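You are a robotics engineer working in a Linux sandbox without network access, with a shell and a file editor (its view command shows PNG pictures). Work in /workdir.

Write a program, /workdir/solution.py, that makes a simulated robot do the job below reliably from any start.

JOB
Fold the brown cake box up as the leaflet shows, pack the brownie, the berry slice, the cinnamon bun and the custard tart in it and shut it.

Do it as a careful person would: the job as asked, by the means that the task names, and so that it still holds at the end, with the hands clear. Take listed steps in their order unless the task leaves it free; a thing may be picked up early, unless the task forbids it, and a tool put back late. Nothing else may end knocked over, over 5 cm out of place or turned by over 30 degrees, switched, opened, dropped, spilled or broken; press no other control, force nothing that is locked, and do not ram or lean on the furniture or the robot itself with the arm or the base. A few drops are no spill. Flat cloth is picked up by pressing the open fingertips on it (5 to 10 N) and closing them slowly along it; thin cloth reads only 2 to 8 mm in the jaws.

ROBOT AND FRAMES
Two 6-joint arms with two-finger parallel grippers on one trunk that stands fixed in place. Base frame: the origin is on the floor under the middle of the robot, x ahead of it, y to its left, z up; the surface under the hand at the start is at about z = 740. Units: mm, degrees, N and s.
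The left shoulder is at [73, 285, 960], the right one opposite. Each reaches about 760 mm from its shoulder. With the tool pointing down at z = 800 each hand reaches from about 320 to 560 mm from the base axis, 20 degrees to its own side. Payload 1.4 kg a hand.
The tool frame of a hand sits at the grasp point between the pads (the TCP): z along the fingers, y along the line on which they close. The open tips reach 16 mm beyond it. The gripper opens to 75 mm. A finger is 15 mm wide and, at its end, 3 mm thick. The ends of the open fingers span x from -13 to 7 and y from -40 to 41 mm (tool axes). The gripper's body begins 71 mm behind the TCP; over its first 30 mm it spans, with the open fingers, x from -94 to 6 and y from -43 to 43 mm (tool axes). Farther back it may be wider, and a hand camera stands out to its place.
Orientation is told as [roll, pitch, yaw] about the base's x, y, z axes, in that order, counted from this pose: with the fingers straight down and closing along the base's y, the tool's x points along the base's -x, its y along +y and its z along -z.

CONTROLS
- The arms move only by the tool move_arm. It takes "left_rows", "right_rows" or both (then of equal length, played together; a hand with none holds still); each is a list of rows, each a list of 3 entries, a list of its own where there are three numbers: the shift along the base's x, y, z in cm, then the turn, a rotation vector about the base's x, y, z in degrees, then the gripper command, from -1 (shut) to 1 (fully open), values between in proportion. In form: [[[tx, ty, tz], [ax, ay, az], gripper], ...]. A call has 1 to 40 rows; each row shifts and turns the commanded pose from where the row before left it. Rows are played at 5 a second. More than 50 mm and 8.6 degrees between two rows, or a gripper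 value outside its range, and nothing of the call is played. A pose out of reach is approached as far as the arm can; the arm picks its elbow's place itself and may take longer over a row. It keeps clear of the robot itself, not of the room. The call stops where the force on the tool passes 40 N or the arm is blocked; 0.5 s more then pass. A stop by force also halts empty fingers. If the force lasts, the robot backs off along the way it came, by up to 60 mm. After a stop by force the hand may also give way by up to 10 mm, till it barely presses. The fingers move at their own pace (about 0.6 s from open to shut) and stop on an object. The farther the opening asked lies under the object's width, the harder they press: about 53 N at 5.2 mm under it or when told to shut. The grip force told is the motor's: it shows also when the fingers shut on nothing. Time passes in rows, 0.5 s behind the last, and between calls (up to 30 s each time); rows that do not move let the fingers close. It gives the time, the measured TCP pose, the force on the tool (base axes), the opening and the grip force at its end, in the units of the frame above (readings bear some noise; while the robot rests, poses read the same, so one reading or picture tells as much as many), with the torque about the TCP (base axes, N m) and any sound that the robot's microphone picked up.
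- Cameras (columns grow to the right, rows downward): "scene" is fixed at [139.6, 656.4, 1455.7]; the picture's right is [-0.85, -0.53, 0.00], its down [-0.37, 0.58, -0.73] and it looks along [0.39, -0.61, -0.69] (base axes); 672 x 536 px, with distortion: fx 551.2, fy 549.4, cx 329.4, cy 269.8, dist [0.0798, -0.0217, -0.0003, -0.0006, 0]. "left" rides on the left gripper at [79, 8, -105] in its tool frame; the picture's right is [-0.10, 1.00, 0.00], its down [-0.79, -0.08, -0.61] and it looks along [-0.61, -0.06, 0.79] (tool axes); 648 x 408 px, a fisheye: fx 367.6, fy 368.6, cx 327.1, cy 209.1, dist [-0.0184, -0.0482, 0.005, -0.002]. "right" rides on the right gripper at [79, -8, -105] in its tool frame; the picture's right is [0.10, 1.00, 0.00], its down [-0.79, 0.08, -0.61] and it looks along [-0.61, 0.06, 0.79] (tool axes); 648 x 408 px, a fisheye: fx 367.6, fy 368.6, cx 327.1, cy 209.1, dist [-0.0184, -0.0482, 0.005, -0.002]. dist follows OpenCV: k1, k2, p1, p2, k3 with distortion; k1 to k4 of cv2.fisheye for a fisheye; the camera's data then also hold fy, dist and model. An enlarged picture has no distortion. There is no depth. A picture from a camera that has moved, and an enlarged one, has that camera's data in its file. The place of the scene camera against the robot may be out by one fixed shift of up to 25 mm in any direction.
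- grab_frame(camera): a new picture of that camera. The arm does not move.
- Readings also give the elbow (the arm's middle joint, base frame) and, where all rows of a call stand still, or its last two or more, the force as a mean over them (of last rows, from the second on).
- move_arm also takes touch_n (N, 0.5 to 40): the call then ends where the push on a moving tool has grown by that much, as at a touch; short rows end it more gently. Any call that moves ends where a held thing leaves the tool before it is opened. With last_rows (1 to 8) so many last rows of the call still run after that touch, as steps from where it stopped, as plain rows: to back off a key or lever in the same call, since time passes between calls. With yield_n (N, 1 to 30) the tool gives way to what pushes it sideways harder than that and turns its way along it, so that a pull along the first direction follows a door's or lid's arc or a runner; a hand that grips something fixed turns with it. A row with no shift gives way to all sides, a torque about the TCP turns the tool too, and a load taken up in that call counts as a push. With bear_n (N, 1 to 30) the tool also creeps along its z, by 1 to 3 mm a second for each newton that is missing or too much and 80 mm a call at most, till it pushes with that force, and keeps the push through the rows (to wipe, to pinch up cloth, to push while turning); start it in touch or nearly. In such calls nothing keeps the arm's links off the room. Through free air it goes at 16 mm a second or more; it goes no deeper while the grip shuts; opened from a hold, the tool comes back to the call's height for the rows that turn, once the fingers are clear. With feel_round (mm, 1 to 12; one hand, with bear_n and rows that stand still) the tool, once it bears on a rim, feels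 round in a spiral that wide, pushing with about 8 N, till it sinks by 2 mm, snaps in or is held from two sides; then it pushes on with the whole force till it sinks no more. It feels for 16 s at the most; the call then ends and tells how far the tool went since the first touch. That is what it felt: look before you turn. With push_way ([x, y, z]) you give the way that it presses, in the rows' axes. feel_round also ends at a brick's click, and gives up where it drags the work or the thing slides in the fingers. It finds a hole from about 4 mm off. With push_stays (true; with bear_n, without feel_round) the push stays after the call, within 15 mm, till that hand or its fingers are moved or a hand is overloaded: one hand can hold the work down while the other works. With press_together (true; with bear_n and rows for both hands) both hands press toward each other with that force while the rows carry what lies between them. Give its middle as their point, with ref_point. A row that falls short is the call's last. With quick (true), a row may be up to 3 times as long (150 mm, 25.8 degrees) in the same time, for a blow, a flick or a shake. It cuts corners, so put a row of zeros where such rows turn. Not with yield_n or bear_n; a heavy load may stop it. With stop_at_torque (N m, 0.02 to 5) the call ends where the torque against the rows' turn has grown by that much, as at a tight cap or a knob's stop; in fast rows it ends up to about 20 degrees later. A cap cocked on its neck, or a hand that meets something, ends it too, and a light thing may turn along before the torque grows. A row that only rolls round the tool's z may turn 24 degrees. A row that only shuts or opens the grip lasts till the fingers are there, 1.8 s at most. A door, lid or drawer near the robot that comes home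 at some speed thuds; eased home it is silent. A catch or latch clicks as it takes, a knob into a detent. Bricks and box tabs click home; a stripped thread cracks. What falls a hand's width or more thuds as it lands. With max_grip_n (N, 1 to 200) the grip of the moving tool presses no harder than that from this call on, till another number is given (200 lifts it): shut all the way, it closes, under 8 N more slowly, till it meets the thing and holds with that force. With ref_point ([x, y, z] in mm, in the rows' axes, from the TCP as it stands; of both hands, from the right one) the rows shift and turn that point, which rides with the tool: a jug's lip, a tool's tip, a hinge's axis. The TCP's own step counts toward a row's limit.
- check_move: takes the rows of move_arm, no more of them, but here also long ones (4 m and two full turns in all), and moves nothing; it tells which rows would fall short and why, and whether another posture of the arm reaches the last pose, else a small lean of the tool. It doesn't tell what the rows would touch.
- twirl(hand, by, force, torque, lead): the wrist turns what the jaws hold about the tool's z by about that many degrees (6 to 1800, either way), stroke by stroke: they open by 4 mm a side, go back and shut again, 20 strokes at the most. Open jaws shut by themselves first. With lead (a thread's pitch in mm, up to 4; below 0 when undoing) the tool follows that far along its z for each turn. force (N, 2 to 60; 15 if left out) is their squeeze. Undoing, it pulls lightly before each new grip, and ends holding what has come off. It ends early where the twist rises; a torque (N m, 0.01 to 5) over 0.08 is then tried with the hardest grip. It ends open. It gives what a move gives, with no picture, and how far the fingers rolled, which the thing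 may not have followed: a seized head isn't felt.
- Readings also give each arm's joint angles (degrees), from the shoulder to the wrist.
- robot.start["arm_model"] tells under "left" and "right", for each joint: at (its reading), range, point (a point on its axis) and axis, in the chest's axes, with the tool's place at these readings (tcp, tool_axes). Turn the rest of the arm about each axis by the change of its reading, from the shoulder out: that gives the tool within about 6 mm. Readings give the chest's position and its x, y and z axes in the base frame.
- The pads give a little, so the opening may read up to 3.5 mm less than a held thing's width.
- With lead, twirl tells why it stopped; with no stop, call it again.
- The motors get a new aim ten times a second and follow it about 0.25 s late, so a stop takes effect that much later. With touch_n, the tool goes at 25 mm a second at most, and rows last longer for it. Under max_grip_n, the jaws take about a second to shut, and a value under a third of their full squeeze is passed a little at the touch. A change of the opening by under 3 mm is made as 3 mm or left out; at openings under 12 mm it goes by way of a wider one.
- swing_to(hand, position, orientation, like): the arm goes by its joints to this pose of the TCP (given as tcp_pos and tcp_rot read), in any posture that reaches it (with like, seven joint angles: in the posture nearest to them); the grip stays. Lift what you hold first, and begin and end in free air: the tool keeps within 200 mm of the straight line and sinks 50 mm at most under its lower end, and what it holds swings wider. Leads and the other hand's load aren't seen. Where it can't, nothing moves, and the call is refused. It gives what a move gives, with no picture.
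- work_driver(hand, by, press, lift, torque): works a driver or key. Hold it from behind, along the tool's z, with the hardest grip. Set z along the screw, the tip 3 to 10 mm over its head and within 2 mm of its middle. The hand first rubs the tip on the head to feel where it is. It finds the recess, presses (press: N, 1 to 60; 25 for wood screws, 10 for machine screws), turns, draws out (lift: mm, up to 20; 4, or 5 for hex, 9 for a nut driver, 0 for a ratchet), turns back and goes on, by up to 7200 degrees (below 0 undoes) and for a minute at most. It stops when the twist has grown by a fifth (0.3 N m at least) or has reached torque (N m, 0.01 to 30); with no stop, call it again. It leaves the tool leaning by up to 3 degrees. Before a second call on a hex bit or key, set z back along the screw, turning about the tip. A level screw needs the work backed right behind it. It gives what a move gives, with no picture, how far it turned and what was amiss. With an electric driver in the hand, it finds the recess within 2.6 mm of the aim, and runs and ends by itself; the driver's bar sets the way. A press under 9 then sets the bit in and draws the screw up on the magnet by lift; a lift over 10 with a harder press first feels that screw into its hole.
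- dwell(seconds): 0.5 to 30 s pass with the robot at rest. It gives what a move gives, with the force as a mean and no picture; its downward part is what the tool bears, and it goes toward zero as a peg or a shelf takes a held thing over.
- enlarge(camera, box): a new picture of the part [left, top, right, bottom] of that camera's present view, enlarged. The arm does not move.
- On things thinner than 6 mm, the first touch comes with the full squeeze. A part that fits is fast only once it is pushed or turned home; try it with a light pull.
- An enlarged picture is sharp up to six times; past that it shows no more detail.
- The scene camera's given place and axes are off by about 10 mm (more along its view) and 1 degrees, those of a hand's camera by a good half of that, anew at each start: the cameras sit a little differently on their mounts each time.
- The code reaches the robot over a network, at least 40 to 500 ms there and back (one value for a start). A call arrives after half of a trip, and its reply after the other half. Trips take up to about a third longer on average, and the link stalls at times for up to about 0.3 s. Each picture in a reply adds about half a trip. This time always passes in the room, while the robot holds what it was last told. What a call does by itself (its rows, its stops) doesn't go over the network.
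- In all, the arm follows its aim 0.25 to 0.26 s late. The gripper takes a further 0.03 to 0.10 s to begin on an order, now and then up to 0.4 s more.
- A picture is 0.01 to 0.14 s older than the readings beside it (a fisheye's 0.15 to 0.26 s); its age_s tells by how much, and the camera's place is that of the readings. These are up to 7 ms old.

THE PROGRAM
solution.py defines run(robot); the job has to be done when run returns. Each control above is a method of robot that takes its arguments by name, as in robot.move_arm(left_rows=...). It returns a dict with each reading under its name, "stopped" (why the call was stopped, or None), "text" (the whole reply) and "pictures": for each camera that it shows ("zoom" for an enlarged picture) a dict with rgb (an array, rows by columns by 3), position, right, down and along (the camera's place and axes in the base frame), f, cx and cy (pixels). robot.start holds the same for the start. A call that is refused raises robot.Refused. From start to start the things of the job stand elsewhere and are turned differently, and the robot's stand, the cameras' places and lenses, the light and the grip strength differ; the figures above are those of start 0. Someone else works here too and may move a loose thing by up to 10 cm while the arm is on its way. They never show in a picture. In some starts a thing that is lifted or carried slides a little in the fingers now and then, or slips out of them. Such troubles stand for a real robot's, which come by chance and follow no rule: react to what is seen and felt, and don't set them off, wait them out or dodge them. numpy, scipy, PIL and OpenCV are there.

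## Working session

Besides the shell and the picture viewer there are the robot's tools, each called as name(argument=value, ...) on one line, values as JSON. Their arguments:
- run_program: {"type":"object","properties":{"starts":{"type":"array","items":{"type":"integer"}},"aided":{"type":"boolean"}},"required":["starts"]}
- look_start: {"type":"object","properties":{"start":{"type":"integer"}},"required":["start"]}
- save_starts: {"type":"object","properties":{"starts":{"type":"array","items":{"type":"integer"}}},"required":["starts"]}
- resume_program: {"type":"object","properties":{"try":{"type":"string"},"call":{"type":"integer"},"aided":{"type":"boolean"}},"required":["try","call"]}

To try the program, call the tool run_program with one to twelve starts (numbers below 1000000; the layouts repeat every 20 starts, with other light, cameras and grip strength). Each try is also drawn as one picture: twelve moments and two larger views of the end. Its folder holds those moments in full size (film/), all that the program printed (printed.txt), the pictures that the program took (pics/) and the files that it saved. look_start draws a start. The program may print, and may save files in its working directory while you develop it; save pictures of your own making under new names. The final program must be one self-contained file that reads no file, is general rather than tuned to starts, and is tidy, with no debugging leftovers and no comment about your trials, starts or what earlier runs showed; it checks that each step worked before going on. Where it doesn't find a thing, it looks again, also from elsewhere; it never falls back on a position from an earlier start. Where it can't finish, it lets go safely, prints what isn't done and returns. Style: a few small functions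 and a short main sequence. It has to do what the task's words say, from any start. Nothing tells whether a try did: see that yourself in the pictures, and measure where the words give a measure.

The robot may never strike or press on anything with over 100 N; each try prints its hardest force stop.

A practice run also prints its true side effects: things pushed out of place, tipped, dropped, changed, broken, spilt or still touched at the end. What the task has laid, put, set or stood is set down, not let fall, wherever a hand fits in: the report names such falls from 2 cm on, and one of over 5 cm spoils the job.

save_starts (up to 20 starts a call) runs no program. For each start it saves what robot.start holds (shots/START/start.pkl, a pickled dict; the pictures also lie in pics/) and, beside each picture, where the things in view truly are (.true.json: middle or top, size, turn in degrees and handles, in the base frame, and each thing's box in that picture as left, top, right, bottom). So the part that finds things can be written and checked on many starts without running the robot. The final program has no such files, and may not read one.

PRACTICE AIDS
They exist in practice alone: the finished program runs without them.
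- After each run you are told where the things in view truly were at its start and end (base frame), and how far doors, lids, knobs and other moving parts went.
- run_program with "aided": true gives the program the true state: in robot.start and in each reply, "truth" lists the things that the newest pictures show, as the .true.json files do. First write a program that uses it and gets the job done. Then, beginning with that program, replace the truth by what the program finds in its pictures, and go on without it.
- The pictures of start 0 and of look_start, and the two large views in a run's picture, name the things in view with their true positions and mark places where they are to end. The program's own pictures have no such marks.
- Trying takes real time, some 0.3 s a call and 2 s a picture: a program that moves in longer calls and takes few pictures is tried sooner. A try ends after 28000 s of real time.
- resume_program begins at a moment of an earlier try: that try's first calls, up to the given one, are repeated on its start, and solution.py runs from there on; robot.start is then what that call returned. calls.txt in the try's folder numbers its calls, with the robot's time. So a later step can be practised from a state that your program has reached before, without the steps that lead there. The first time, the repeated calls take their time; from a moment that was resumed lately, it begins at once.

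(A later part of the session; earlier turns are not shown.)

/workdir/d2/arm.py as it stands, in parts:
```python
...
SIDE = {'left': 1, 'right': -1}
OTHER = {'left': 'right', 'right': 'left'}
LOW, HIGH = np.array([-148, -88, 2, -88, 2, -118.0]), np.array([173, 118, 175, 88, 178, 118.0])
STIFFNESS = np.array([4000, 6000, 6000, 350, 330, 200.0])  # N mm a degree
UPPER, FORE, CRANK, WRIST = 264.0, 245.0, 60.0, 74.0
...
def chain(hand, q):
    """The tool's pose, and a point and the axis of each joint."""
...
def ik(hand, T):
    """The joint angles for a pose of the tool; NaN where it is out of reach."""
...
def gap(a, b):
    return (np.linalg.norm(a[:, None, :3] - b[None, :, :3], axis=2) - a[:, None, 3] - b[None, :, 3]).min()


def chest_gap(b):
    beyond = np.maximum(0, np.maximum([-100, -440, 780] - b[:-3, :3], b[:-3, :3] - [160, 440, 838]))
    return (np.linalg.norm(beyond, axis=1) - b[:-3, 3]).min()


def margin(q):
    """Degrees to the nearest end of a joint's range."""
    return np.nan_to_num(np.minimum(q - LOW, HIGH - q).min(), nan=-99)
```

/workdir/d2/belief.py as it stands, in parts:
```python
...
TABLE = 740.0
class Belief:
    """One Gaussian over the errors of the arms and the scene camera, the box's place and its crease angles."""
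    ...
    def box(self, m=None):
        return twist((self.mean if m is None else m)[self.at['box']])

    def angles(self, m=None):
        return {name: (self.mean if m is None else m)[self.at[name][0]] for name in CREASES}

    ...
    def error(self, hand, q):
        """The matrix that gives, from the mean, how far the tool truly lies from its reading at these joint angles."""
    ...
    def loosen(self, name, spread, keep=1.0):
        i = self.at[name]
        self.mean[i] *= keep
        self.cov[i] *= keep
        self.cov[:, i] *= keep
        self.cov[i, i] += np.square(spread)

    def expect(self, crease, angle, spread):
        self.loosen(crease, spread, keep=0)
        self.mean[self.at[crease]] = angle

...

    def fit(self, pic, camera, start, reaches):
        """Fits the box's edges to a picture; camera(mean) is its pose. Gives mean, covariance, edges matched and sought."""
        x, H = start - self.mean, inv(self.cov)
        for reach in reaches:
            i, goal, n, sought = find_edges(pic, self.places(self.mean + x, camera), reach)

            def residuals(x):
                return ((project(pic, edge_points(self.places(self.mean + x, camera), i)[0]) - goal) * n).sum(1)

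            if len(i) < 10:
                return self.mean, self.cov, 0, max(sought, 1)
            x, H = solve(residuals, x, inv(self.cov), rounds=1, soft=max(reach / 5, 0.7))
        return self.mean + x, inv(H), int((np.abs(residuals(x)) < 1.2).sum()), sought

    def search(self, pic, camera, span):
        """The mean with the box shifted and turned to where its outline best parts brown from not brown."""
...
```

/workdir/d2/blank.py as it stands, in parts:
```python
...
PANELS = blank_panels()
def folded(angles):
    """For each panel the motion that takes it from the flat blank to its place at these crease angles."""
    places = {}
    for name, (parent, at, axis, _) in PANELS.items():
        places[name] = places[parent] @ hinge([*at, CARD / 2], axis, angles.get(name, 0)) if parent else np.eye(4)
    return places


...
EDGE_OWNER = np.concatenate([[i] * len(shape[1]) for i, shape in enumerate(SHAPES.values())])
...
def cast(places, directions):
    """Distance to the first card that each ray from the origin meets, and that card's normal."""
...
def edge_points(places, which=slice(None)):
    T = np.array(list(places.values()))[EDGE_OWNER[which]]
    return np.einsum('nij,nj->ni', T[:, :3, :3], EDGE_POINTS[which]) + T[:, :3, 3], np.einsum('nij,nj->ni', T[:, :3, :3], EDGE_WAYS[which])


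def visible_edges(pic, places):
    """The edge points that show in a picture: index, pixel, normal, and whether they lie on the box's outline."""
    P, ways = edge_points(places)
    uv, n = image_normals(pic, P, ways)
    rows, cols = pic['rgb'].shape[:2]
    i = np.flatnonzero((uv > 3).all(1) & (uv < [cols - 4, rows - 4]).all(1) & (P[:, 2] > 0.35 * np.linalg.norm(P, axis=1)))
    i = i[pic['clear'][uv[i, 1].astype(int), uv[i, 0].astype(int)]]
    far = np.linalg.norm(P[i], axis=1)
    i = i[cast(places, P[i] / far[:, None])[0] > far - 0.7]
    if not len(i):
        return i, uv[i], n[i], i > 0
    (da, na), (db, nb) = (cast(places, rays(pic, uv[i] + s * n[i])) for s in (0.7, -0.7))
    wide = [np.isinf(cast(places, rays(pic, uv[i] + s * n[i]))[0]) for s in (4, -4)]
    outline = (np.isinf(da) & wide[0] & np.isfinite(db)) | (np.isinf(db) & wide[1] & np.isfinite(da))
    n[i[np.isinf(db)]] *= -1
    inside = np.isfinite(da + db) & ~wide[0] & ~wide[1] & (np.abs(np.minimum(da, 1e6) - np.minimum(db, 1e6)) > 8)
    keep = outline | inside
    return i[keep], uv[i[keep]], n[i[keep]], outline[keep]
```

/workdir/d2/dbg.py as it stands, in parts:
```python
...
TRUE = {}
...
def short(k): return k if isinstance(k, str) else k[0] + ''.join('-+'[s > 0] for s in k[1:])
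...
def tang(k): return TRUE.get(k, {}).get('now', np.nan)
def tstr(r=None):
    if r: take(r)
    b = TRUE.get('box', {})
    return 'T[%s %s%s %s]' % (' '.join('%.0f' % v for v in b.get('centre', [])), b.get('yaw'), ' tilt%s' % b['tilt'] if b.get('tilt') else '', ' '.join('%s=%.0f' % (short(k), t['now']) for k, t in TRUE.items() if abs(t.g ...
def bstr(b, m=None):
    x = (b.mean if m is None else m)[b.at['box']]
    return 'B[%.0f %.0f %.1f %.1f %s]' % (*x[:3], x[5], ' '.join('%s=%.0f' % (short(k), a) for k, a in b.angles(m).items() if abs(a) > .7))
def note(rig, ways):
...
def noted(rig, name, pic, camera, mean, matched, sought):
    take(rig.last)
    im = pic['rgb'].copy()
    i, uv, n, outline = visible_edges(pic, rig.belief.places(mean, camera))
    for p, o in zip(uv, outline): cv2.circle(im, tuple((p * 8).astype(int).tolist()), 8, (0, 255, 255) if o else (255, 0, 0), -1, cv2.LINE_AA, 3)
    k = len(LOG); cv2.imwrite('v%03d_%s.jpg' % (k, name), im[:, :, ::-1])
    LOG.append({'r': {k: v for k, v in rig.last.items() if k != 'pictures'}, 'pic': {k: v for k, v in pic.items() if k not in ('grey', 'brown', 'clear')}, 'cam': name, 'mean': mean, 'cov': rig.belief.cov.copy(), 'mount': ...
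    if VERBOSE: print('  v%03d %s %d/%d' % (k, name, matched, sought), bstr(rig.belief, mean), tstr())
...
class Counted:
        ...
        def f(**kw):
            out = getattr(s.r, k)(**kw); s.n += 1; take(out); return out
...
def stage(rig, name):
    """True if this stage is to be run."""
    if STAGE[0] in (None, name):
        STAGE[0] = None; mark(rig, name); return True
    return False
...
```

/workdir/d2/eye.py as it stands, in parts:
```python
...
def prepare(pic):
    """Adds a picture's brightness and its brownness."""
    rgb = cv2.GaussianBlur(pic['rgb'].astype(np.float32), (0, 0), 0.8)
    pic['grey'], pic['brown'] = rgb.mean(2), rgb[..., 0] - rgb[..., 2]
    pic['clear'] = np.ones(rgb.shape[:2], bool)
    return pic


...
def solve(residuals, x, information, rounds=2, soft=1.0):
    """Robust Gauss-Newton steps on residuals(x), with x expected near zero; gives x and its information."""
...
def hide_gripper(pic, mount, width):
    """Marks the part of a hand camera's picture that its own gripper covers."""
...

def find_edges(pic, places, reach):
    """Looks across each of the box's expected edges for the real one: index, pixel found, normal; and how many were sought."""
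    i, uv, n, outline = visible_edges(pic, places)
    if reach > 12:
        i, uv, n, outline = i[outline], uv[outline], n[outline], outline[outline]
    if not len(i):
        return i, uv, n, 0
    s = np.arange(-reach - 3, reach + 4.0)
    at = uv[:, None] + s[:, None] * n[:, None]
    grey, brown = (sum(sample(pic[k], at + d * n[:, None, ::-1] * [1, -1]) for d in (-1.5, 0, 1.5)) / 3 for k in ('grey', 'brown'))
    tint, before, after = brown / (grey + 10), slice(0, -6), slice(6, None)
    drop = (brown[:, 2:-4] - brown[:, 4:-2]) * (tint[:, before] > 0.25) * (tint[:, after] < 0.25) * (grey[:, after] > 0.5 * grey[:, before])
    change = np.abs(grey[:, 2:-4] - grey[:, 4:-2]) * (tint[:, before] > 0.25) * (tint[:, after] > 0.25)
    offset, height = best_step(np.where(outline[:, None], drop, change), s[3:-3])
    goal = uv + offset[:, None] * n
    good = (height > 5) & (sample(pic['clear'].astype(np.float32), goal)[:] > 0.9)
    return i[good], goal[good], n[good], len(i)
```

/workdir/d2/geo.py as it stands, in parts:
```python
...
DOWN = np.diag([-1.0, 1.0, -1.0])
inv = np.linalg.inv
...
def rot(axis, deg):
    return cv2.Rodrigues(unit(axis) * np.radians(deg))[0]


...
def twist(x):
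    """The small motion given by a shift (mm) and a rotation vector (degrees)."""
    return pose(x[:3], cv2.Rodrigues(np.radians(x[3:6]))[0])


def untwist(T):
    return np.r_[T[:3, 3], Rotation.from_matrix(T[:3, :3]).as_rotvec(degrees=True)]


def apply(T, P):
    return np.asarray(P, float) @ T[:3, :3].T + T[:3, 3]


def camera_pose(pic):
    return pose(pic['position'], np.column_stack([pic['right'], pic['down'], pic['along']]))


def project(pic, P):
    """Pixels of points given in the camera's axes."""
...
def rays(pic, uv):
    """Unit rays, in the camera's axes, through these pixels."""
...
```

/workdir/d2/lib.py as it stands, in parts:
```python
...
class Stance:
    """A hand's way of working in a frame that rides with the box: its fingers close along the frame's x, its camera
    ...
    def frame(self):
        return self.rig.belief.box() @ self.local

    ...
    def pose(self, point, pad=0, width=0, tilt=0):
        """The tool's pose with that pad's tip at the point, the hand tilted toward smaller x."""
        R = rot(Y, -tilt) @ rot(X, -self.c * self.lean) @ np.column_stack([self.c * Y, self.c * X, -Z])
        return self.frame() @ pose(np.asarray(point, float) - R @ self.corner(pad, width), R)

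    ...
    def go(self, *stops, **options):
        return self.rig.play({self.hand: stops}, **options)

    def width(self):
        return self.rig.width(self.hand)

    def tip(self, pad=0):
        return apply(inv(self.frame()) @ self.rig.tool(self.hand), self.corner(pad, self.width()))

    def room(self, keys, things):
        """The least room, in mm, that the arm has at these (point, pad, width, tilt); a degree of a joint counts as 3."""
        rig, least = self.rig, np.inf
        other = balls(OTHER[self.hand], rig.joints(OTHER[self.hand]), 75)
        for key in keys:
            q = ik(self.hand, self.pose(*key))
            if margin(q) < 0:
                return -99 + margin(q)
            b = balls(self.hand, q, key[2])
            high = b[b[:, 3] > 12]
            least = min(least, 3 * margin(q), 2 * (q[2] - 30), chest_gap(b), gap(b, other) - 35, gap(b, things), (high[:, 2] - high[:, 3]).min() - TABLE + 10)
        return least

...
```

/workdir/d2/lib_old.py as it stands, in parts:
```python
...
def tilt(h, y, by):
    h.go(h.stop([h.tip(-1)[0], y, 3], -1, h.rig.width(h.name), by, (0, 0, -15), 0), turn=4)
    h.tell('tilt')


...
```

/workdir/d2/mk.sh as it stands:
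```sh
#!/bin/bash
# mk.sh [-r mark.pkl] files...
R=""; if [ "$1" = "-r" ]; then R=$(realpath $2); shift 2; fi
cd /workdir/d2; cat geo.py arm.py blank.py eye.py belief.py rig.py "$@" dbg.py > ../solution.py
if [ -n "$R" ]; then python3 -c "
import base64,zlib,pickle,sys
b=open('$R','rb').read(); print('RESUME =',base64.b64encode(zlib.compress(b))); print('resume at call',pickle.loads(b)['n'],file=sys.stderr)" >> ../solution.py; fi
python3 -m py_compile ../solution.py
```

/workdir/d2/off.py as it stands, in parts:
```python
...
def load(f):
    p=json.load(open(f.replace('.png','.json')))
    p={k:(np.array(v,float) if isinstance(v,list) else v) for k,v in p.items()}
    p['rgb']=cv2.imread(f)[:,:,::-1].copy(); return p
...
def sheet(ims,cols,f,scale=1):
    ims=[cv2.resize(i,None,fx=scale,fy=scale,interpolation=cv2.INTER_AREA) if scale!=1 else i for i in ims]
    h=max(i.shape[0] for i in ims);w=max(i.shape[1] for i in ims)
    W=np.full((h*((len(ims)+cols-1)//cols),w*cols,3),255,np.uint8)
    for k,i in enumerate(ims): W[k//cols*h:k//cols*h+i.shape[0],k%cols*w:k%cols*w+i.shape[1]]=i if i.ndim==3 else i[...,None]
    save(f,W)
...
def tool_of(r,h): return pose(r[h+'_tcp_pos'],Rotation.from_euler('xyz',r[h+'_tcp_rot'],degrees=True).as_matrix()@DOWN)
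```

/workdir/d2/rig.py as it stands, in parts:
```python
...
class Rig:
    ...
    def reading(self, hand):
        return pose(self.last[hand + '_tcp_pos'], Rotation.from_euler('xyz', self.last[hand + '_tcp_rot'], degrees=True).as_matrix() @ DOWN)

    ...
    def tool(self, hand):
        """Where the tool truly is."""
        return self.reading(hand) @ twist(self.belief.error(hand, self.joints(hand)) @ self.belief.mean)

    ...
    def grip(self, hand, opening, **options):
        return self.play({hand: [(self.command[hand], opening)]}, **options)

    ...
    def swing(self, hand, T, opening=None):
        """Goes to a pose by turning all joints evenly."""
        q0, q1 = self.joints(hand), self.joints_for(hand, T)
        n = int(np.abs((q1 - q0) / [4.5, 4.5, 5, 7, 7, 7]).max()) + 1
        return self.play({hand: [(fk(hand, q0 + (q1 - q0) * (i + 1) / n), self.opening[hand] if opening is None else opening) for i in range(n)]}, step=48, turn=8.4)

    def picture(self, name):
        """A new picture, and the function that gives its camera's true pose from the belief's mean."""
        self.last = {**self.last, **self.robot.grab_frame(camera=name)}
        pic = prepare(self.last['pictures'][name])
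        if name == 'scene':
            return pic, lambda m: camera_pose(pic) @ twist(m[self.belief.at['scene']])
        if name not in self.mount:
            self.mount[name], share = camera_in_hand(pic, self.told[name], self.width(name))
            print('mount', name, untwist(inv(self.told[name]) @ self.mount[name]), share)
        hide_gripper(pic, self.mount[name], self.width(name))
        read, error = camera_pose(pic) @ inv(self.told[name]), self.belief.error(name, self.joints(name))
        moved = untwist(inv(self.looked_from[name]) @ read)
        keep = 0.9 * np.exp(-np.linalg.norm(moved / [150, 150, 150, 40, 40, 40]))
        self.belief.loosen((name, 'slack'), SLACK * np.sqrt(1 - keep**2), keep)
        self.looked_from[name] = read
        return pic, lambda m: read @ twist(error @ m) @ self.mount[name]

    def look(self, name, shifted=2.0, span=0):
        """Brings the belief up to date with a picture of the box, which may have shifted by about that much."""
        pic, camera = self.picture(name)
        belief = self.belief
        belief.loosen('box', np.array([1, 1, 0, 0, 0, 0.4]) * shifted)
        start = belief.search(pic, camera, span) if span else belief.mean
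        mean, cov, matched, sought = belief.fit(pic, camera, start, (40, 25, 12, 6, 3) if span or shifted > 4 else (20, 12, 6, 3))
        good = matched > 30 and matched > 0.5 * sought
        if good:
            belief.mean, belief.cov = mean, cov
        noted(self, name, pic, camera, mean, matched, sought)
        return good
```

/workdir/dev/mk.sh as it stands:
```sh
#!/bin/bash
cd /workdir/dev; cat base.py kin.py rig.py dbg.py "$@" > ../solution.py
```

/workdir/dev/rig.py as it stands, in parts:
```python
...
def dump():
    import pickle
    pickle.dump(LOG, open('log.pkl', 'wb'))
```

```bash
cd /workdir; cat > tmp/f1.py <<'EOF'
import os; os.environ['MODS']='geo arm blank eye belief'
exec(open('d2/off.py').read())
L=[e for e in pickle.load(open(sys.argv[1]+'/log.pkl','rb')) if 'tag' in e]
out=[]
for e in L:
    h=e['hand']; pic=e['pic']; clear=pic['clear']; prepare(pic); pic['clear']=clear
    b=Belief(); b.mean[b.at['box']]=untwist(e['box']); b.cov[b.at['box'],b.at['box']]=1e-6
    i=b.at[h,'slack']; b.cov[i,i]=np.square([8,8,8,3,3,3])
    cam=lambda m:e['tool']@twist(m[i])@e['mount'][h]
    m,cov,k,n=b.fit(pic,cam,b.mean,(25,12,6,3,3))
    T=e['tool']@twist(m[i]); F=inv(e['frame'])
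    q=np.delete(np.array(e['r'][h+'_joint angles']),2); tau=(ik(h,e['cmd'][h])-ik(h,tool_of(e['r'],h)))
    out.append((e['tag'],h,q,tau,T,tool_of(e['r'],h),cov[np.ix_(i,i)]))
    print('%5s'%e['tag'],h[0],k,n,'read',*[apply(F@e['tool'],c).round(1) for c in e['corners']],'seen',*[apply(F@T,c).round(1) for c in e['corners']],'dq',tau.round(1),'sd',np.sqrt(np.diag(cov)[i])[3:].round(2))
pickle.dump(out,open('tmp/flex.pkl','wb'))
EOF
python3 tmp/f1.py runs/028_start30
```

```text
 free l 87 102 read [-17.6   0.2  13. ] [57.4  0.  14.4] seen [-17.4   3.   14.7] [57.6  3.3 16.2] dq [ 0.2  0.1  0.1 -0.3  0.5  0.4] sd [0.21 0.41 0.11]
   p3 l 95 113 read [-18.8   1.1   3.1] [56.2  0.9  4.3] seen [-18.4   3.5   4.9] [56.6  3.9  6.1] dq [ 0.1  0.3 -0.  -0.3  0.4  0.1] sd [0.2  0.35 0.1 ]
  p12 l 92 112 read [-19.1   2.2   1.7] [55.8  2.   3. ] seen [-18.4   3.9   4.4] [56.6  4.2  5.8] dq [ 0.2  0.7  0.1 -0.4  1.1 -0.4] sd [0.21 0.36 0.11]
  p22 l 93 112 read [-19.6   2.7   0.4] [55.2  2.6  1.8] seen [-18.4   3.6   4.2] [56.4  3.9  5.7] dq [ 0.2  1.4  0.  -0.3  2.1 -1.2] sd [0.2  0.35 0.11]
  t-3 l 93 111 read [-18.8   3.9   0.7] [55.6  2.6 -2.9] seen [-18.2   4.9   5.7] [56.3  4.2  2.5] dq [ 0.   1.3  0.3 -2.1  1.7 -0.7] sd [0.2  0.36 0.11]
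  t-7 l 94 115 read [-18.4   4.4   4.3] [55.4  2.6 -4.2] seen [-17.3   4.6  10.5] [56.5  3.4  2.6] dq [ 0.2  1.8  0.3 -3.7  2.2 -0.5] sd [0.19 0.37 0.11]
  t-7 l 95 117 read [-18.2   4.3   5.2] [55.5  2.3 -4. ] seen [-17.3   4.9  11.4] [56.5  3.6  2.6] dq [ 0.3  1.3  1.2 -4.7  2.6 -0.2] sd [0.18 0.31 0.1 ]
  t-3 l 91 111 read [-18.9   4.7   0.7] [55.5  2.5 -2.8] seen [-18.    6.5   5.5] [56.4  4.8  2.3] dq [ 0.2  1.3  0.3 -2.3  2.1  0.3] sd [0.21 0.37 0.11]
 free l 60 76 read [-18.3  -0.1  13.2] [56.7  0.  14.6] seen [-19.1   0.4  13.8] [55.9  0.5 15.5] dq [ 0.3  0.3  0.1 -0.4  0.3  0.2] sd [0.3  0.3  0.18]
   p3 l 47 68 read [-15.6  -1.2   4.1] [59.2 -1.3  6.3] seen [-17.8  -2.    7.2] [56.9 -1.7 10.5] dq [-0.1  0.6  0.4 -1.1  0.3  0.1] sd [0.39 0.36 0.23]
  p12 l 41 67 read [-14.4  -2.3   2.9] [60.1 -1.9  5.5] seen [-16.9  -1.8   4.5] [57.6 -1.2  6.8] dq [-0.   0.7  0.6  0.2  1.8  0.2] sd [1.09 0.4  0.34]
  p22 l 47 67 read [-10.9  -3.5  -0.1] [63.8 -3.1  3.7] seen [-17.8  -2.    6.5] [56.9 -1.3  9.9] dq [0.2 0.4 0.7 1.5 3.7 0.6] sd [0.46 0.38 0.23]
  t-3 l 50 68 read [-10.5  -3.1   0.4] [64.3 -3.  -1.3] seen [-17.1  -2.4   5.6] [57.6 -1.9  3.1] dq [0.4 0.7 0.5 2.7 3.9 0.7] sd [0.42 0.29 0.24]
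  t-7 l 57 72 read [-11.2  -2.7   0.9] [63.5 -2.5 -6.1] seen [-16.6  -1.7   4. ] [57.9 -1.2 -4.3] dq [0.2 1.  0.5 3.7 3.6 0.1] sd [1.07 0.24 0.29]
 free l 48 84 read [-13.5  -0.2  15.1] [61.4 -0.4 18.6] seen [-13.7   1.5  15. ] [61.3  1.7 18. ] dq [ 0.1  1.1 -0.7  1.2  0.4  0.3] sd [0.39 0.34 0.24]
   p3 l 42 70 read [-14.6  -2.4   5.3] [60.4 -2.1  8.7] seen [-15.    2.1   7.3] [59.9  2.7 11.1] dq [-0.2  1.2 -0.8  1.2 -0.3 -0.2] sd [0.35 0.67 0.27]
  p12 l 39 68 read [-15.1  -2.3   3.2] [59.9 -2.   6.7] seen [-14.9   1.1   5.9] [60.   1.6  9.8] dq [ 0.1  1.6 -0.8  0.9 -1.7  0.4] sd [0.41 0.66 0.28]
  p22 l 39 64 read [-15.3  -3.7   1.7] [59.6 -3.5  4.9] seen [-14.4  -0.2   3.4] [60.6  0.   6.2] dq [-0.2  1.9 -0.4  0.1 -4.   0.6] sd [0.49 0.69 0.32]
  t-3 l 44 70 read [-15.6  -2.5   1. ] [59.4 -2.2 -0.6] seen [-14.2  -0.7   2.5] [60.8 -0.3  0.2] dq [ 0.   2.2 -1.1 -0.3 -4.   0.3] sd [0.37 0.36 0.29]
  t-7 l 56 83 read [-14.6  -3.7   3.6] [59.5 -1.7 -2.3] seen [-13.6  -2.7   5.2] [60.4 -0.7 -1.5] dq [-0.2  2.6 -1.1 -1.4 -4.3 -1.4] sd [0.26 0.3  0.27]
 free l 78 88 read [-17.   -3.7  14.9] [57.9 -3.  17.8] seen [-16.2  -3.1  14.6] [58.7 -2.2 17.1] dq [-0.6  0.6  0.   0.3 -1.  -1. ] sd [0.13 0.33 0.14]
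   p3 l 79 86 read [-17.2  -2.2   4.4] [57.8 -1.4  7.5] seen [-16.4  -1.9   4.1] [58.5 -1.1  6.6] dq [-0.7  0.7 -0.2  0.5 -1.2 -1.1] sd [0.12 0.21 0.11]
  p12 l 81 87 read [-16.6  -1.4   3.5] [58.3 -0.7  6.6] seen [-16.5  -1.8   3.6] [58.5 -1.1  6.1] dq [-0.7  0.9  0.2  0.6 -0.7 -1.4] sd [0.12 0.21 0.11]
  p22 l 81 87 read [-17.4  -1.1   2.6] [57.5 -0.5  6. ] seen [-16.5  -1.9   3.3] [58.5 -1.2  6. ] dq [-0.9  1.4  0.1  1.1 -0.1 -1.8] sd [0.12 0.2  0.11]
  t-3 l 83 89 read [-16.   -0.3   2.1] [58.9  0.4  0.8] seen [-16.4  -1.9   3.1] [58.6 -1.5  1.4] dq [-0.8  1.5 -0.   0.5  0.1 -2.2] sd [0.11 0.2  0.12]
  t-7 l 86 92 read [-14.5   0.9   4.1] [59.6  1.3 -0.9] seen [-15.9  -1.3   7.1] [58.2 -1.3  1.6] dq [-1.3  2.1 -0.1 -0.8 -0.6 -2.6] sd [0.11 0.27 0.14]
 free r 61 61 read [-88.5  75.3  31.1] [-17.7  97.7  41.8] seen [-89.5  76.4  31.6] [-18.7  98.6  42.6] dq [17.6  7.2 -8.7  3.8  1.6 36. ] sd [0.41 0.39 0.3 ]
   p3 r 55 58 read [-85.9  77.3  18.9] [-15.2  99.6  30.4] seen [-87.6  78.2  19.9] [-16.9 100.1  31.7] dq [17.6  7.3 -9.1  4.   1.5 35.9] sd [0.42 0.4  0.33]
  p12 r 53 54 read [-80.2  81.3  10.1] [ -9.8 103.5  23.3] seen [-81.7  83.1  10.9] [-11.2 104.9  24.4] dq [17.6  7.2 -9.4  4.3  1.  35.6] sd [0.37 0.39 0.3 ]
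  p22 r 50 51 read [-74.1  85.7   4. ] [ -3.9 107.7  19. ] seen [-76.1  86.4   4.6] [ -5.9 108.   19.8] dq [17.5  7.5 -9.8  4.4  0.5 35.2] sd [0.35 0.4  0.29]
  t-3 r 49 54 read [-72.8  84.9   3.6] [ -2.6 107.5  17. ] seen [-76.1  86.3   4.1] [ -5.7 108.2  17.8] dq [18.7  7.2 -8.5  3.8  2.6 37.2] sd [0.34 0.4  0.29]
  t-7 r 49 62 read [-72.9  85.1   3.3] [ -2.5 108.9  13.4] seen [-76.2  86.3   4.1] [ -5.6 109.3  14.7] dq [19.5  7.7 -8.7  4.4  3.4 38.9] sd [0.34 0.4  0.3 ]
 free r 44 45 read [80.4  5.9 38.2] [38.6 65.3 19.5] seen [81.5  7.6 39.8] [40.1 67.2 20.8] dq [  17.1  -20.2   40.6  -34.1   -1.3 -217.9] sd [0.45 0.74 0.25]
   p3 r 41 42 read [83.   2.4 26.9] [41.2 61.4  7. ] seen [84.7  4.  28.1] [43.3 63.2  7.8] dq [  17.   -19.7   40.   -33.9   -1.7 -217.9] sd [0.42 0.74 0.25]
  p12 r 39 40 read [86.3 -0.7 23.7] [45.2 58.3  2.5] seen [86.6  1.5 25.4] [45.8 60.6  3.9] dq [  17.2  -19.6   40.1  -32.6   -1.9 -218.1] sd [0.44 0.78 0.28]
  p22 r 39 40 read [86.1 -2.8 21.5] [45.1 56.4  0.3] seen [86.3  0.9 24.5] [45.8 60.5  3.8] dq [  17.3  -18.6   39.5  -29.9   -1.5 -218.1] sd [0.43 0.79 0.28]
  t-3 r 40 41 read [87.8 -4.9 18.5] [46.7 54.8 -0.7] seen [86.7  0.4 22.4] [45.8 60.5  4. ] dq [  17.4  -18.3   39.   -30.4   -0.6 -217.8] sd [0.42 0.84 0.27]
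  t-7 r 47 48 read [88.5 -5.7 15.3] [46.5 54.3 -1.1] seen [87.4 -0.  19.7] [45.9 60.4  4.2] dq [  17.7  -18.2   38.9  -30.9    0.9 -216.6] sd [0.39 0.89 0.24]
```

```bash
cd /workdir; cat > tmp/f2.py <<'EOF'
import os; os.environ['MODS']='geo arm'
exec(open('d2/off.py').read())
D=pickle.load(open('tmp/flex.pkl','rb'))
groups=[]
for d in D:
    if d[0]=='free': groups.append([])
    groups[-1].append(d)
groups=groups[:4]
A=[];y=[]
for g,G in enumerate(groups):
    for tag,h,q,dq,T,R,cov in G:
        Tq,points,axes=chain(h,q)
        J=np.hstack([np.radians(np.cross(axes,Tq[:3,3]-points))@Tq[:3,:3],axes@Tq[:3,:3]]).T
        W=np.linalg.cholesky(inv(cov+np.diag([.2,.2,.2,.1,.1,.1])**2)).T
        a=np.zeros((6,6+6*len(groups))); a[:,:6]=J*dq; a[:,6+6*g:12+6*g]=np.eye(6)
        A.append(W@a); y.append(W@untwist(inv(R)@T))
A=np.vstack(A);y=np.concatenate(y); w=np.ones(len(y))
for _ in range(10):
    x=np.linalg.solve(A.T*w@A,A.T@(w*y)); r=y-A@x; w=1/(1+r**2/4)
print('c',x[:6],'sd',np.sqrt(np.diag(inv(A.T*w@A)))[:6],'rms',np.median(abs(r)))
x0=np.linalg.lstsq(A[:,6:],y,rcond=None)[0]; print(np.median(abs(y-A[:,6:]@x0)))
EOF
python3 tmp/f2.py; grep -n "ft_force" runs/028_start30/calls.txt | head -3; python3 - <<'EOF'
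import pickle,numpy as np
np.set_printoptions(precision=1,suppress=True)
L=[e for e in pickle.load(open('/workdir/runs/028_start30/log.pkl','rb')) if 'tag' in e]
for e in L[:26]: print(e['tag'],np.array(e['r']['left_ft_force']),np.array(e['r']['left_moment'])*1000,end=' | ')
EOF
```

```text
c [-0.62 -0.39 -0.25 -0.14 -0.15 -0.17] sd [0.09 0.02 0.03 0.01 0.02 0.06] rms 0.5673626592119856
0.9593307205449975
free [0.1 0.  0.6] [30. 20.  0.] | p3 [-1.9  0.8  2.7] [10. 80.  0.] | p12 [-1.2  0.  11.6] [-10. 400.  10.] | p22 [ 2.4  0.3 20.2] [ 20. 830. -30.] | t-3 [-5.6  1.3 21.2] [  10. -690.   20.] | t-7 [-6.7  2.3 29. ] [  50. -930.  140.] | t-7 [-5.4  2.3 28. ] [  40. -860.  110.] | t-3 [-4.1  1.6 20.9] [   0. -720.   90.] | free [-1.  -0.6  1.7] [20. 20.  0.] | p3 [-2.8  4.2 12.3] [ 190. -370.  110.] | p12 [-4.6  7.3 24.5] [ 290. -930.  270.] | p22 [-3.   3.5 26. ] [ 260. -980.  220.] | t-3 [-2.8  4.7 25.8] [ 190. -940.  200.] | t-7 [-2.1  4.  23.7] [ 180. -900.  170.] | free [1.2 0.  0. ] [-40.  40.  20.] | p3 [-1.1  0.3  0.7] [ 0. 20. 10.] | p12 [ 1.3 -0.3  9.5] [-80. 390.  20.] | p22 [-1.1 -0.2 17.5] [-180.  680.  -30.] | t-3 [-0.1 -0.7 18.1] [-150.  700.   20.] | t-7 [-5.1 -2.7 25.3] [-190. -830. -140.] | free [-0.9  1.1  0.3] [ 0.  0. 20.] | p3 [-0.1  0.3  0.8] [-50.  10.  20.] | p12 [-1.  -0.4  6.6] [-220.   40.   20.] | p22 [-0.4  1.1 16.9] [-710.   20.   10.] | t-3 [-0.7  0.7 15. ] [-580.   20.  -10.] | t-7 [-0.1 -7.  27.6] [940.  80. 120.] | 
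```

```bash
cd /workdir
python3 - <<'EOF'
import re
p='/workdir/d2/arm.py'; s=open(p).read()
s=s.replace("[4000, 6000, 6000, 350, 330, 200.0]","[2800, 4500, 4900, 310, 290, 175.0]")
open(p,'w').write(s)
p='/workdir/d2/blank.py'; s=open(p).read()
s=s.replace('''def visible_edges(pic, places):''','''def family(name):
    """A panel and all that hang on it."""
    return [name] + [n for child, panel in PANELS.items() if panel[0] == name for n in family(child)]


def owned_by(names):
    return np.isin(EDGE_OWNER, [list(PANELS).index(name) for name in names])


def visible_edges(pic, places):''')
open(p,'w').write(s)
p='/workdir/d2/belief.py'; s=open(p).read()
s=s.replace('''def fit(self, pic, camera, start, reaches):''','''def fit(self, pic, camera, start, reaches, skip=()):''')
s=s.replace('''find_edges(pic, self.places(self.mean + x, camera), reach)''','''find_edges(pic, self.places(self.mean + x, camera), reach, skip)''')
s+='''
    def scan(self, pic, camera, crease, angles):
        """Of these angles of a crease, the one that best explains what is brown and how it is shaded."""
        options = [self.places(np.where(np.arange(len(self.mean)) == self.at[crease][0], a, self.mean), camera) for a in angles]
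        uv = np.vstack([project(pic, edge_points(places, owned_by(family(crease)))[0]) for places in options[::3]])
        swept = cv2.fillConvexPoly(np.zeros(pic['grey'].shape, np.uint8), cv2.convexHull(uv.astype(np.int32)), 1)
        rows, cols = np.nonzero(cv2.dilate(swept, np.ones((9, 9), np.uint8)) & pic['clear'])
        rows, cols = np.random.default_rng(0).permutation(np.c_[rows, cols])[:2500].T
        sight, light = rays(pic, np.c_[cols, rows]), np.log(pic['grey'][rows, cols] + 10)
        brown, costs = pic['brown'][rows, cols] > 0.25 * (pic['grey'][rows, cols] + 10), []
        for places in options:
            far, normal = cast(places, sight)
            card, face = np.isfinite(far), np.round(normal @ [5, 11, 17])
            shades = [light[card & brown & (face == f)] for f in np.unique(face[card & brown])]
            costs.append((card != brown).sum() + sum(np.minimum(np.abs(s - np.median(s)), 0.4).sum() * 2 for s in shades))
        return angles[np.argmin(costs)], np.array(costs)
'''
open(p,'w').write(s)
p='/workdir/d2/eye.py'; s=open(p).read()
s=s.replace('''def find_edges(pic, places, reach):''','''def find_edges(pic, places, reach, skip):''')
s=s.replace('''    if reach > 12:
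        i, uv, n, outline = i[outline], uv[outline], n[outline], outline[outline]
''','''    use = (outline | (reach <= 12)) & ~owned_by(skip)[i]
    i, uv, n, outline = i[use], uv[use], n[use], outline[use]
''')
open(p,'w').write(s)
EOF
cat > tmp/s1.py <<'EOF'
import os; os.environ['MODS']='geo arm blank eye belief'
exec(open('d2/off.py').read())
L=[e for e in pickle.load(open(sys.argv[1]+'/log.pkl','rb')) if 'cam' in e and e['cam']!='scene']
names=[None]+[('side',1)]*3+[('side',-1)]*3+[('wing',1)]*4+['tuck']*4
ims=[]
for e,name in zip(L,names):
    if not name: continue
    h=e['cam']; pic=prepare(e['pic']); hide_gripper(pic,e['mount'][h],min(75,e['r'][h+'_width']))
    b=Belief(); b.mean=e['mean'].copy(); b.cov=e['cov']; q=np.delete(np.array(e['r'][h+'_joint angles']),2)
    read,err=camera_pose(pic)@inv(e['told'][h]),b.error(h,q)
    cam=lambda m: read@twist(err@m)@e['mount'][h]
    t=time.time(); a,c=b.scan(pic,cam,name,np.arange(0,150,3))
    print(name,e['true'][name]['now'] if name in e['true'] else None,a,'%.1fs'%(time.time()-t),(c[::4]-c.min()).round())
    ims.append(pic['rgb'])
sheet([ims[i] for i in (0,4,5,7,11,13)],3,'tmp/a.png',.8)
EOF
python3 tmp/s1.py runs/027_start30
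```

```text
('side', 1) 0.0 12 0.4s [ 50.   0.  16.  94. 232. 425. 653. 864. 880. 890. 888. 890. 885.]
('side', 1) 0.1 30 0.4s [ 30.  12.  17.  20. 132. 280. 523. 807. 812. 810. 835. 839. 837.]
('side', 1) 0.1 9 0.4s [ 19.   8.  18.  31. 126. 311. 555. 842. 806. 833. 857. 852. 853.]
('side', -1) 0.0 6 0.4s [114.   6.  35. 235. 232. 384. 607. 900. 882. 875. 884. 898. 901.]
('side', -1) 7.2 9 0.5s [ 96.   0.  34. 194. 244. 402. 637. 901. 886. 886. 895. 911. 899.]
('side', -1) 23.3 21 0.5s [151.  39. 100. 180. 208. 423. 660. 953. 947. 942. 955. 964. 959.]
('wing', 1) 0.0 3 0.4s [  1.   4.  47. 142. 303. 536. 805. 956. 961. 969. 972. 980. 982.]
('wing', 1) 0.4 15 0.5s [  9.  14.  23.  77. 183. 373. 600. 872. 952. 953. 956. 962. 967.]
('wing', 1) 0.2 0 0.4s [  0.  18.  22.  65. 173. 326. 556. 821. 928. 932. 932. 936. 943.]
('wing', 1) 2.4 0 0.5s [  0.  34.  20.  62. 151. 294. 476. 719. 873. 880. 884. 887. 891.]
tuck 0.1 3 0.5s [  4.  16.  59. 160. 307. 485. 717. 946. 964. 939. 938. 949. 958.]
tuck 17.6 18 0.5s [111.   8.  39. 158. 323. 522. 719. 954. 931. 922. 936. 946. 951.]
tuck 72.3 24 0.5s [346. 329.   0.  50. 187. 306. 450. 691. 722. 713. 720. 749. 767.]
tuck 99.2 69 0.5s [626. 650. 463. 416. 303. 146.  50. 173. 289. 271. 308. 313. 319.]
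```

View /workdir/tmp/a.png

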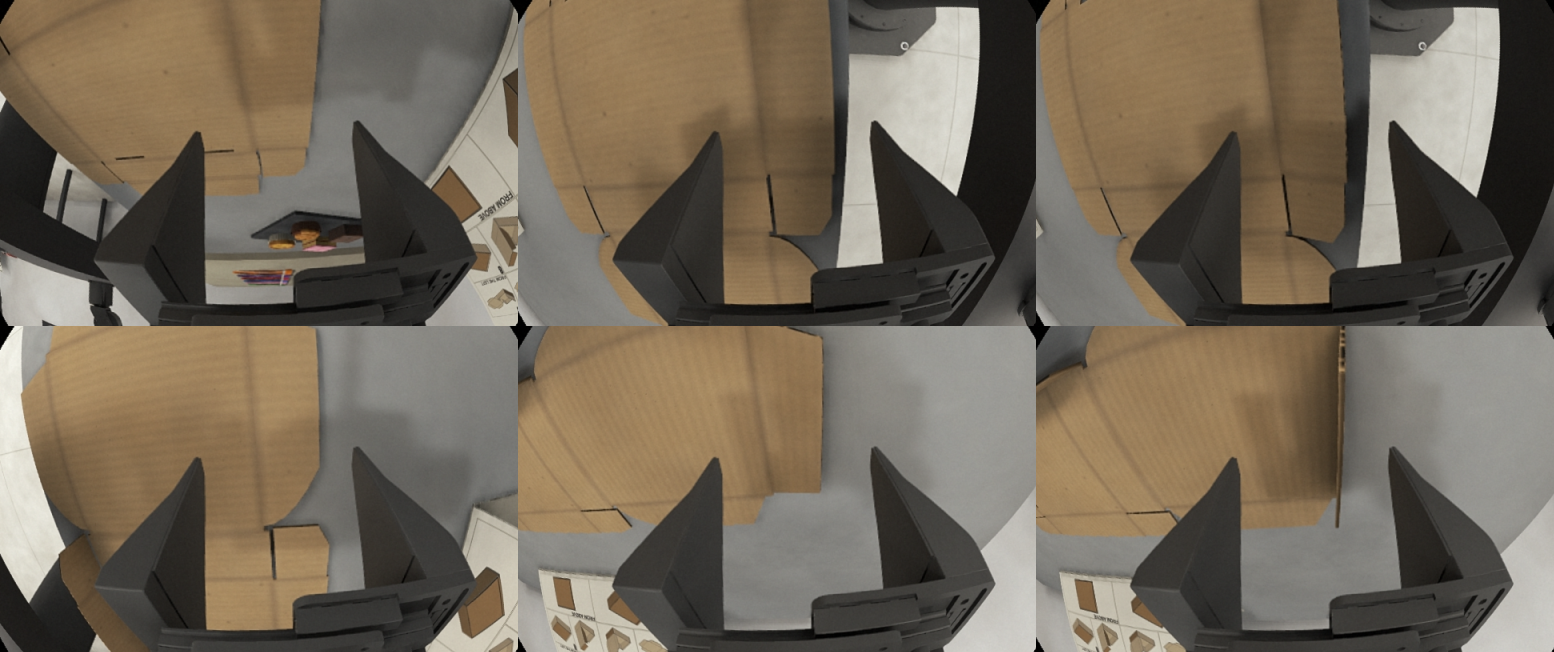

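```bash
cd /workdir; python3 - <<'EOF'
p='/workdir/d2/belief.py'; s=open(p).read()
s=s.replace("def scan(self, pic, camera, crease, angles):","def scan(self, pic, camera, mean, crease, angles):")
s=s.replace("np.where(np.arange(len(self.mean)) == self.at[crease][0], a, self.mean)","np.where(np.arange(len(mean)) == self.at[crease][0], a, mean)")
s=s.replace("return angles[np.argmin(costs)], np.array(costs)","return angles[np.argmin(costs)]")
s=s.replace("        rows, cols = np.random","        if len(rows) < 200:\n            return mean[self.at[crease][0]]\n        rows, cols = np.random")
open(p,'w').write(s)
p='/workdir/d2/rig.py'; s=open(p).read()
i=s.index("    def look(self")
s=s[:i]+'''    def look(self, name, shifted=2.0, span=0, crease=None, angles=range(0, 125, 4)):
        """Brings the belief up to date with a picture of the box, which may have shifted, and have one crease at a new angle."""
        pic, camera = self.picture(name)
        belief = self.belief
        belief.loosen('box', np.array([1, 1, 0, 0, 0, 0.4]) * shifted)
        start = belief.search(pic, camera, span) if span else belief.mean
        reaches = (40, 25, 12, 6, 3) if span or shifted > 4 else (20, 12, 6, 3)
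        if crease:
            start, reaches = belief.fit(pic, camera, start, reaches, family(crease))[0].copy(), (10, 6, 3)
            start[belief.at[crease]] = angle = belief.scan(pic, camera, start, crease, angles)
            belief.expect(crease, angle, 5)
        mean, cov, matched, sought = belief.fit(pic, camera, start, reaches)
        good = matched > 25 and matched > 0.5 * sought
        if good:
            belief.mean, belief.cov = mean, cov
        noted(self, name, pic, camera, mean, matched, sought)
        return good
'''
s=s.replace("            print('mount', name, untwist(inv(self.told[name]) @ self.mount[name]), share)\n","")
open(p,'w').write(s)
p='/workdir/d2/lib.py'; s=open(p).read()
s=s[:s.index("    def room(self")]+'''    def share(self):
        """How much of the hand's push pad -1 bears, by the torque at the wrist."""
        R, last = self.rig.reading(self.hand)[:3, :3], self.rig.last
        force, moment = np.array(last[self.hand + '_ft_force']) @ R, 1000 * np.array(last[self.hand + '_moment']) @ R
        return np.clip(0.5 - self.c * (moment[0] + 16 * force[1]) / min(force[2], -5) / self.width(), 0, 1)

    def balls(self, key):
        return balls(self.hand, ik(self.hand, self.pose(*key)), key[2])

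    def room(self, keys, things):
        """The least room, in mm, that the arm has at these (point, pad, width, tilt); a degree of a joint counts as 3."""
        least = np.inf
        for key in keys:
            q = ik(self.hand, self.pose(*key))
            if margin(q) < 0:
                return -99 + margin(q)
            b = balls(self.hand, q, key[2])
            body = b[b[:, 3] > 12]
            least = min(least, 3 * margin(q), 2 * (q[2] - 30), chest_gap(b), gap(b, things), (body[:, 2] - body[:, 3]).min() - TABLE + 10)
        return least

    def tell(self, what):
        r, h = self.rig.last, self.hand
        print(what, h[0], self.tip(-1), self.tip(1), 'w%.1f/%.0fN' % (r[h + '_width'], r[h + '_gripper_force']), 'F', np.round(-np.array(r[h + '_ft_force']) @ self.frame()[:3, :3]), tstr())


def crease_frame(name, offset=0):
    """A frame under a flat flap's crease, with x toward its free edge."""
    _, at, axis, _ = PANELS[name]
    return pose(np.array([*at, 0]) + offset * np.abs(axis), np.column_stack([np.cross(Z, axis), -axis, Z]))


def obstacles(rig, but=()):
    """Balls on what stands about, and on the box's raised panels but those named."""
    P = apply(rig.belief.box(), edge_points(folded(rig.belief.angles()))[0])
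    P = P[(P[:, 2] > TABLE + 9) & ~owned_by(but)][::2]
    return np.vstack([np.c_[P, np.zeros(len(P))], [[0, 0, 0, 0]]])


def choose(rig, hands, frames, postures, keys, things):
    """The stance with most room at these keys; of equals, that with the earliest (c, lean)."""
    stances = [(Stance(rig, hand, local, *posture), i) for i, posture in enumerate(postures) for hand in hands for local in frames]
    best = max(stances, key=lambda s: min(s[0].room(keys, things), 30) - s[1] / 2)[0]
    print('stance', best.hand, best.local[:2, 3], best.c, best.lean, 'room %.0f' % best.room(keys, things))
    return best


def either_way(*leans):
    return [(c, lean) for lean in leans for c in (-1, 1)]


def rise(rig, hand, height=130):
    T = rig.tool(hand)
    if T[2, 3] < TABLE + height - 20:
        rig.go(hand, pose(Z * (TABLE + height - T[2, 3])) @ T, step=30, max_grip_n=200)


def arrive(h, key):
    """Swings the hand over to a key, by way of poses high above the box."""
    rig, T = h.rig, h.pose(*key)
    rise(rig, h.hand)
    rig.swing(h.hand, pose(Z * max(0, TABLE + 130 - T[2, 3])) @ T, key[2])
    h.go(h.stop(*key), step=25)


def park(rig, hand):
    rise(rig, hand)
    rig.swing(hand, pose([330, 430 * SIDE[hand], 930], DOWN))


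def pin(rig, hand, spots, things):
    """Holds the box down with shut fingers on one of these spots."""
    keys = [([0, 0, 90], 0, 0, 0), ([0, 0, 3], 0, 0, 0)]
    h = choose(rig, [hand], [pose([*spot, 0], rot(Z, turn)) for spot in spots for turn in range(0, 360, 30)], [(1, 15), (1, 30), (1, -15), (1, 0)], keys, things)
    arrive(h, keys[0])
    h.go(h.stop([0, 0, 15]), h.stop([0, 0, 3], force=(0, 0, -4)), h.stop([0, 0, 3], force=(0, 0, -15)), step=15)
    return h


# ---------------------------------------------------------------- folding

PRESS = 24


def bite(h, name, reach, inside, tilt, shut=0):
    """One fingertip holds the card down inside a crease; the other pad takes the flap's edge, and the hand tilts."""
    def stop(tilt, press, width=75, opening=None):
        return h.stop([-inside, 0, 3], -1, width, tilt, (0, 0, -press), opening)

    level = -3.0
    h.go(h.stop([-inside, 0, 14], -1, 75, level), stop(level, 4), step=15, max_grip_n=200)
    h.go(stop(level, PRESS / 2), stop(level, PRESS), step=8)
    s = ''
    for _ in range(6):
        s += '%.1f ' % h.share()
        if abs(h.share() - 0.65) < 0.2:
            break
        level = np.clip(level + 1.8 * (0.65 - h.share()), -7, 1)
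        h.go(stop(level, PRESS))
    h.rig.grip(h.hand, shut, max_grip_n=14, wait=4)
    s += 'in %.0f,%.1f out %.0f,%.1f w%.1f/%.0f sh%.1f a%.0f |' % (*h.tip(-1)[::2], *h.tip(1)[::2], h.width(), h.rig.last[h.hand + '_gripper_force'], h.share(), tang(name))
    inside -= (75 - h.width()) / 2
    for turn, to in ((0.5, level + 4), (2, 15), (3, 30), (3, 50)):
        if h.width() > shut + 2:
            level = min(to, tilt)
            h.go(stop(level, PRESS, h.width(), shut), turn=turn)
            s += ' %.0f(%.0f,%.0f)' % (tang(name), h.tip(-1)[0], h.width())
    h.rig.grip(h.hand, shut, max_grip_n=28, wait=4)
    s += ' + %.0f(%.0f,%.0f)' % (tang(name), h.tip(-1)[0], h.width())
    if shut:
        h.go(h.stop([shut - inside, 0, 6], 1, shut, 6, (0, 0, -12)), stop(level, 12, shut), turn=4)
    held = h.width()
    h.go(*[stop(level, 12, w) for w in np.linspace(held + 6, 75, 6)], stop(min(level, 12), 8), h.stop([-inside, 0, 25], -1, 75, min(level, 12)), step=15, max_grip_n=200)
    print(s, 'rest %.0f' % tang(name))
    return held


def fold_flap(rig, name, hands, offsets, reach, enough, flatten=False, tilt=50):
    inside = 70 - reach
    keys = [([-inside - 10, 0, 95], -1, 75, 0), ([-inside, 0, 3], -1, 75, -3), ([5 - inside, 0, 3], -1, 55, tilt), ([-5, 0, 3], -1, 10, tilt)]
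    h = choose(rig, hands, [crease_frame(name, o) for o in offsets], either_way(15, 25, 0, -10), keys, obstacles(rig))
    arrive(h, keys[0])
    rig.look(h.hand, shifted=5)
    for _ in range(6):
        flat = flatten and tang(name) > 60
        bite(h, name, reach, 48 if flat else inside, 20 if flat else tilt, 22 if flat else 0)
        h.go(h.stop(*keys[0]), step=25)
        rig.look(h.hand, shifted=8, crease=name)
        if tang(name) > enough:
            break
    return h


def fold_ear(rig, s, t):
    """The inner finger sweeps the ear round while the outer one comes to stand behind the wall; then they pinch."""
    name, y = ('ear', s, t), s * t
    sweep = [([2 - 42 * np.sin(a), y * (92 + 42 * np.cos(a)), 22], -1, 75, 0) for a in np.radians([0, 30, 60, 90, 115])]
    keys = [([34, y * 134, 90], -1, 75, 0), ([34, y * 134, 22], -1, 75, 0), *sweep, ([-26, y * 58, 22], -1, 55, 0), ([0, y * 52, 22], 0, 16, 0)]
    hand = 'left' if t > 0 else 'right'
    things = obstacles(rig, family(('side', s)))
    h = choose(rig, [hand], [crease_frame(('side', s))], [(y, 32), (-y, -15), (-y, -25), (y, 20), (-y, -5)], keys, things)
    arm = np.vstack([h.balls(key) for key in keys[::2]]) + [0, 0, 0, 35]
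    p = pin(rig, OTHER[hand], [(u, -t * v) for u in (-40, 0, 40) for v in (120, 170)], np.vstack([obstacles(rig), arm]))
    arrive(h, keys[0])
    rig.look(hand, shifted=5)
    h.go(*[h.stop(*key) for key in keys[1:-2]], step=12); h.tell('swept')
    h.go(*[h.stop(*key) for key in keys[-2:]], step=6, wait=2); h.tell('pinch')
    h.go(h.stop([-8, y * 52, 22], 0, 60), h.stop([-8, y * 40, 22], 0, 75), h.stop([-8, y * 40, 95], 0, 75), step=12)
    rig.belief.loosen(('side', s), 4)
    rig.belief.expect(name, 85, 10)
    rig.look(hand, shifted=3, crease=name)
    rise(rig, p.hand)


def roll_front(rig):
    def key(front, top, width, tilt):
        inner = inv(crease_frame('front')) @ folded({'front': front, 'rim': top / 2, 'inner': top / 2})['inner']
        return apply(inner, [0, -181, -1]), -1, width, tilt

    keys = [([125, 0, 70], -1, 0, -30), ([118, 0, 4], -1, 0, -45), ([92, 0, 3], -1, 0, -45), key(15, 10, 0, -45), key(40, 15, 0, -40), key(70, 20, 0, -30), key(95, 20, 0, -20),
            key(95, 60, 30, -20), key(93, 90, 50, -15), key(92, 120, 46, -10), key(90, 150, 32, 0), key(90, 180, 10, 0)]
    h = choose(rig, ['right'], [crease_frame('front')], either_way(0, 10, -10, 20), keys, obstacles(rig, [('ear', s, -1) for s in (-1, 1)] + family('front')))
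    arm = np.vstack([h.balls(key) for key in keys[5:]]) + [0, 0, 0, 35]
    p = pin(rig, 'left', [(u, v) for u in (-25, 0, 25) for v in (10, 30, 50)], np.vstack([obstacles(rig), arm]))
    arrive(h, keys[0])
    rig.look('right', shifted=5)
    for k in keys[1:]:
        h.go(h.stop(*k), step=10, turn=4); h.tell('')
    rig.grip('right', 0, max_grip_n=30, wait=5); h.tell('pinch')
    h.go(h.stop([-3, 0, 22], 0, 45), h.stop([-3, 0, 110], 0, 45), step=15, max_grip_n=200); h.tell('free')
    rig.look('right')
'''
open(p,'w').write(s)
p='/workdir/d2/dbg.py'; s=open(p).read()
s=s.replace("""' '.join('%s=%.0f' % (short(k), t['now']) for k, t in TRUE.items() if abs(t.get('now', 0)) > .7))""","""changed('T', {k: t['now'] for k, t in TRUE.items() if 'now' in t}))
SEEN = {}
def changed(kind, d):
    out = [(k, a) for k, a in d.items() if abs(a - SEEN.get((kind, k), 0)) > 2]
    SEEN.update({(kind, k): a for k, a in out})
    return ' '.join('%s=%.0f' % (short(k), a) for k, a in out)""")
s=s.replace("""' '.join('%s=%.0f' % (short(k), a) for k, a in b.angles(m).items() if abs(a) > .7))""","""changed('B', b.angles(m)))""")
open(p,'w').write(s)
EOF
cat > d2/e5.py <<'EOF'


def trial(rig):
    if stage(rig, 'a'):
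        rig.look('left', span=250); rig.look('scene', shifted=0)
        park(rig, 'right')
        for s in (1, -1): fold_flap(rig, ('side', s), ['left'], (0, 40, -40), 51.2, 60)
    if stage(rig, 'b'):
        for t in (1, -1):
            for s in (1, -1): fold_ear(rig, s, t)
    if stage(rig, 'c'):
        park(rig, 'right')
        fold_flap(rig, 'inner', ['left'], (0,), 47.6, 3, tilt=35)
    if stage(rig, 'd'):
        roll_front(rig)
    if stage(rig, 'e'): pass
EOF
d2/mk.sh lib.py e5.py
```

```text
(no output)
```

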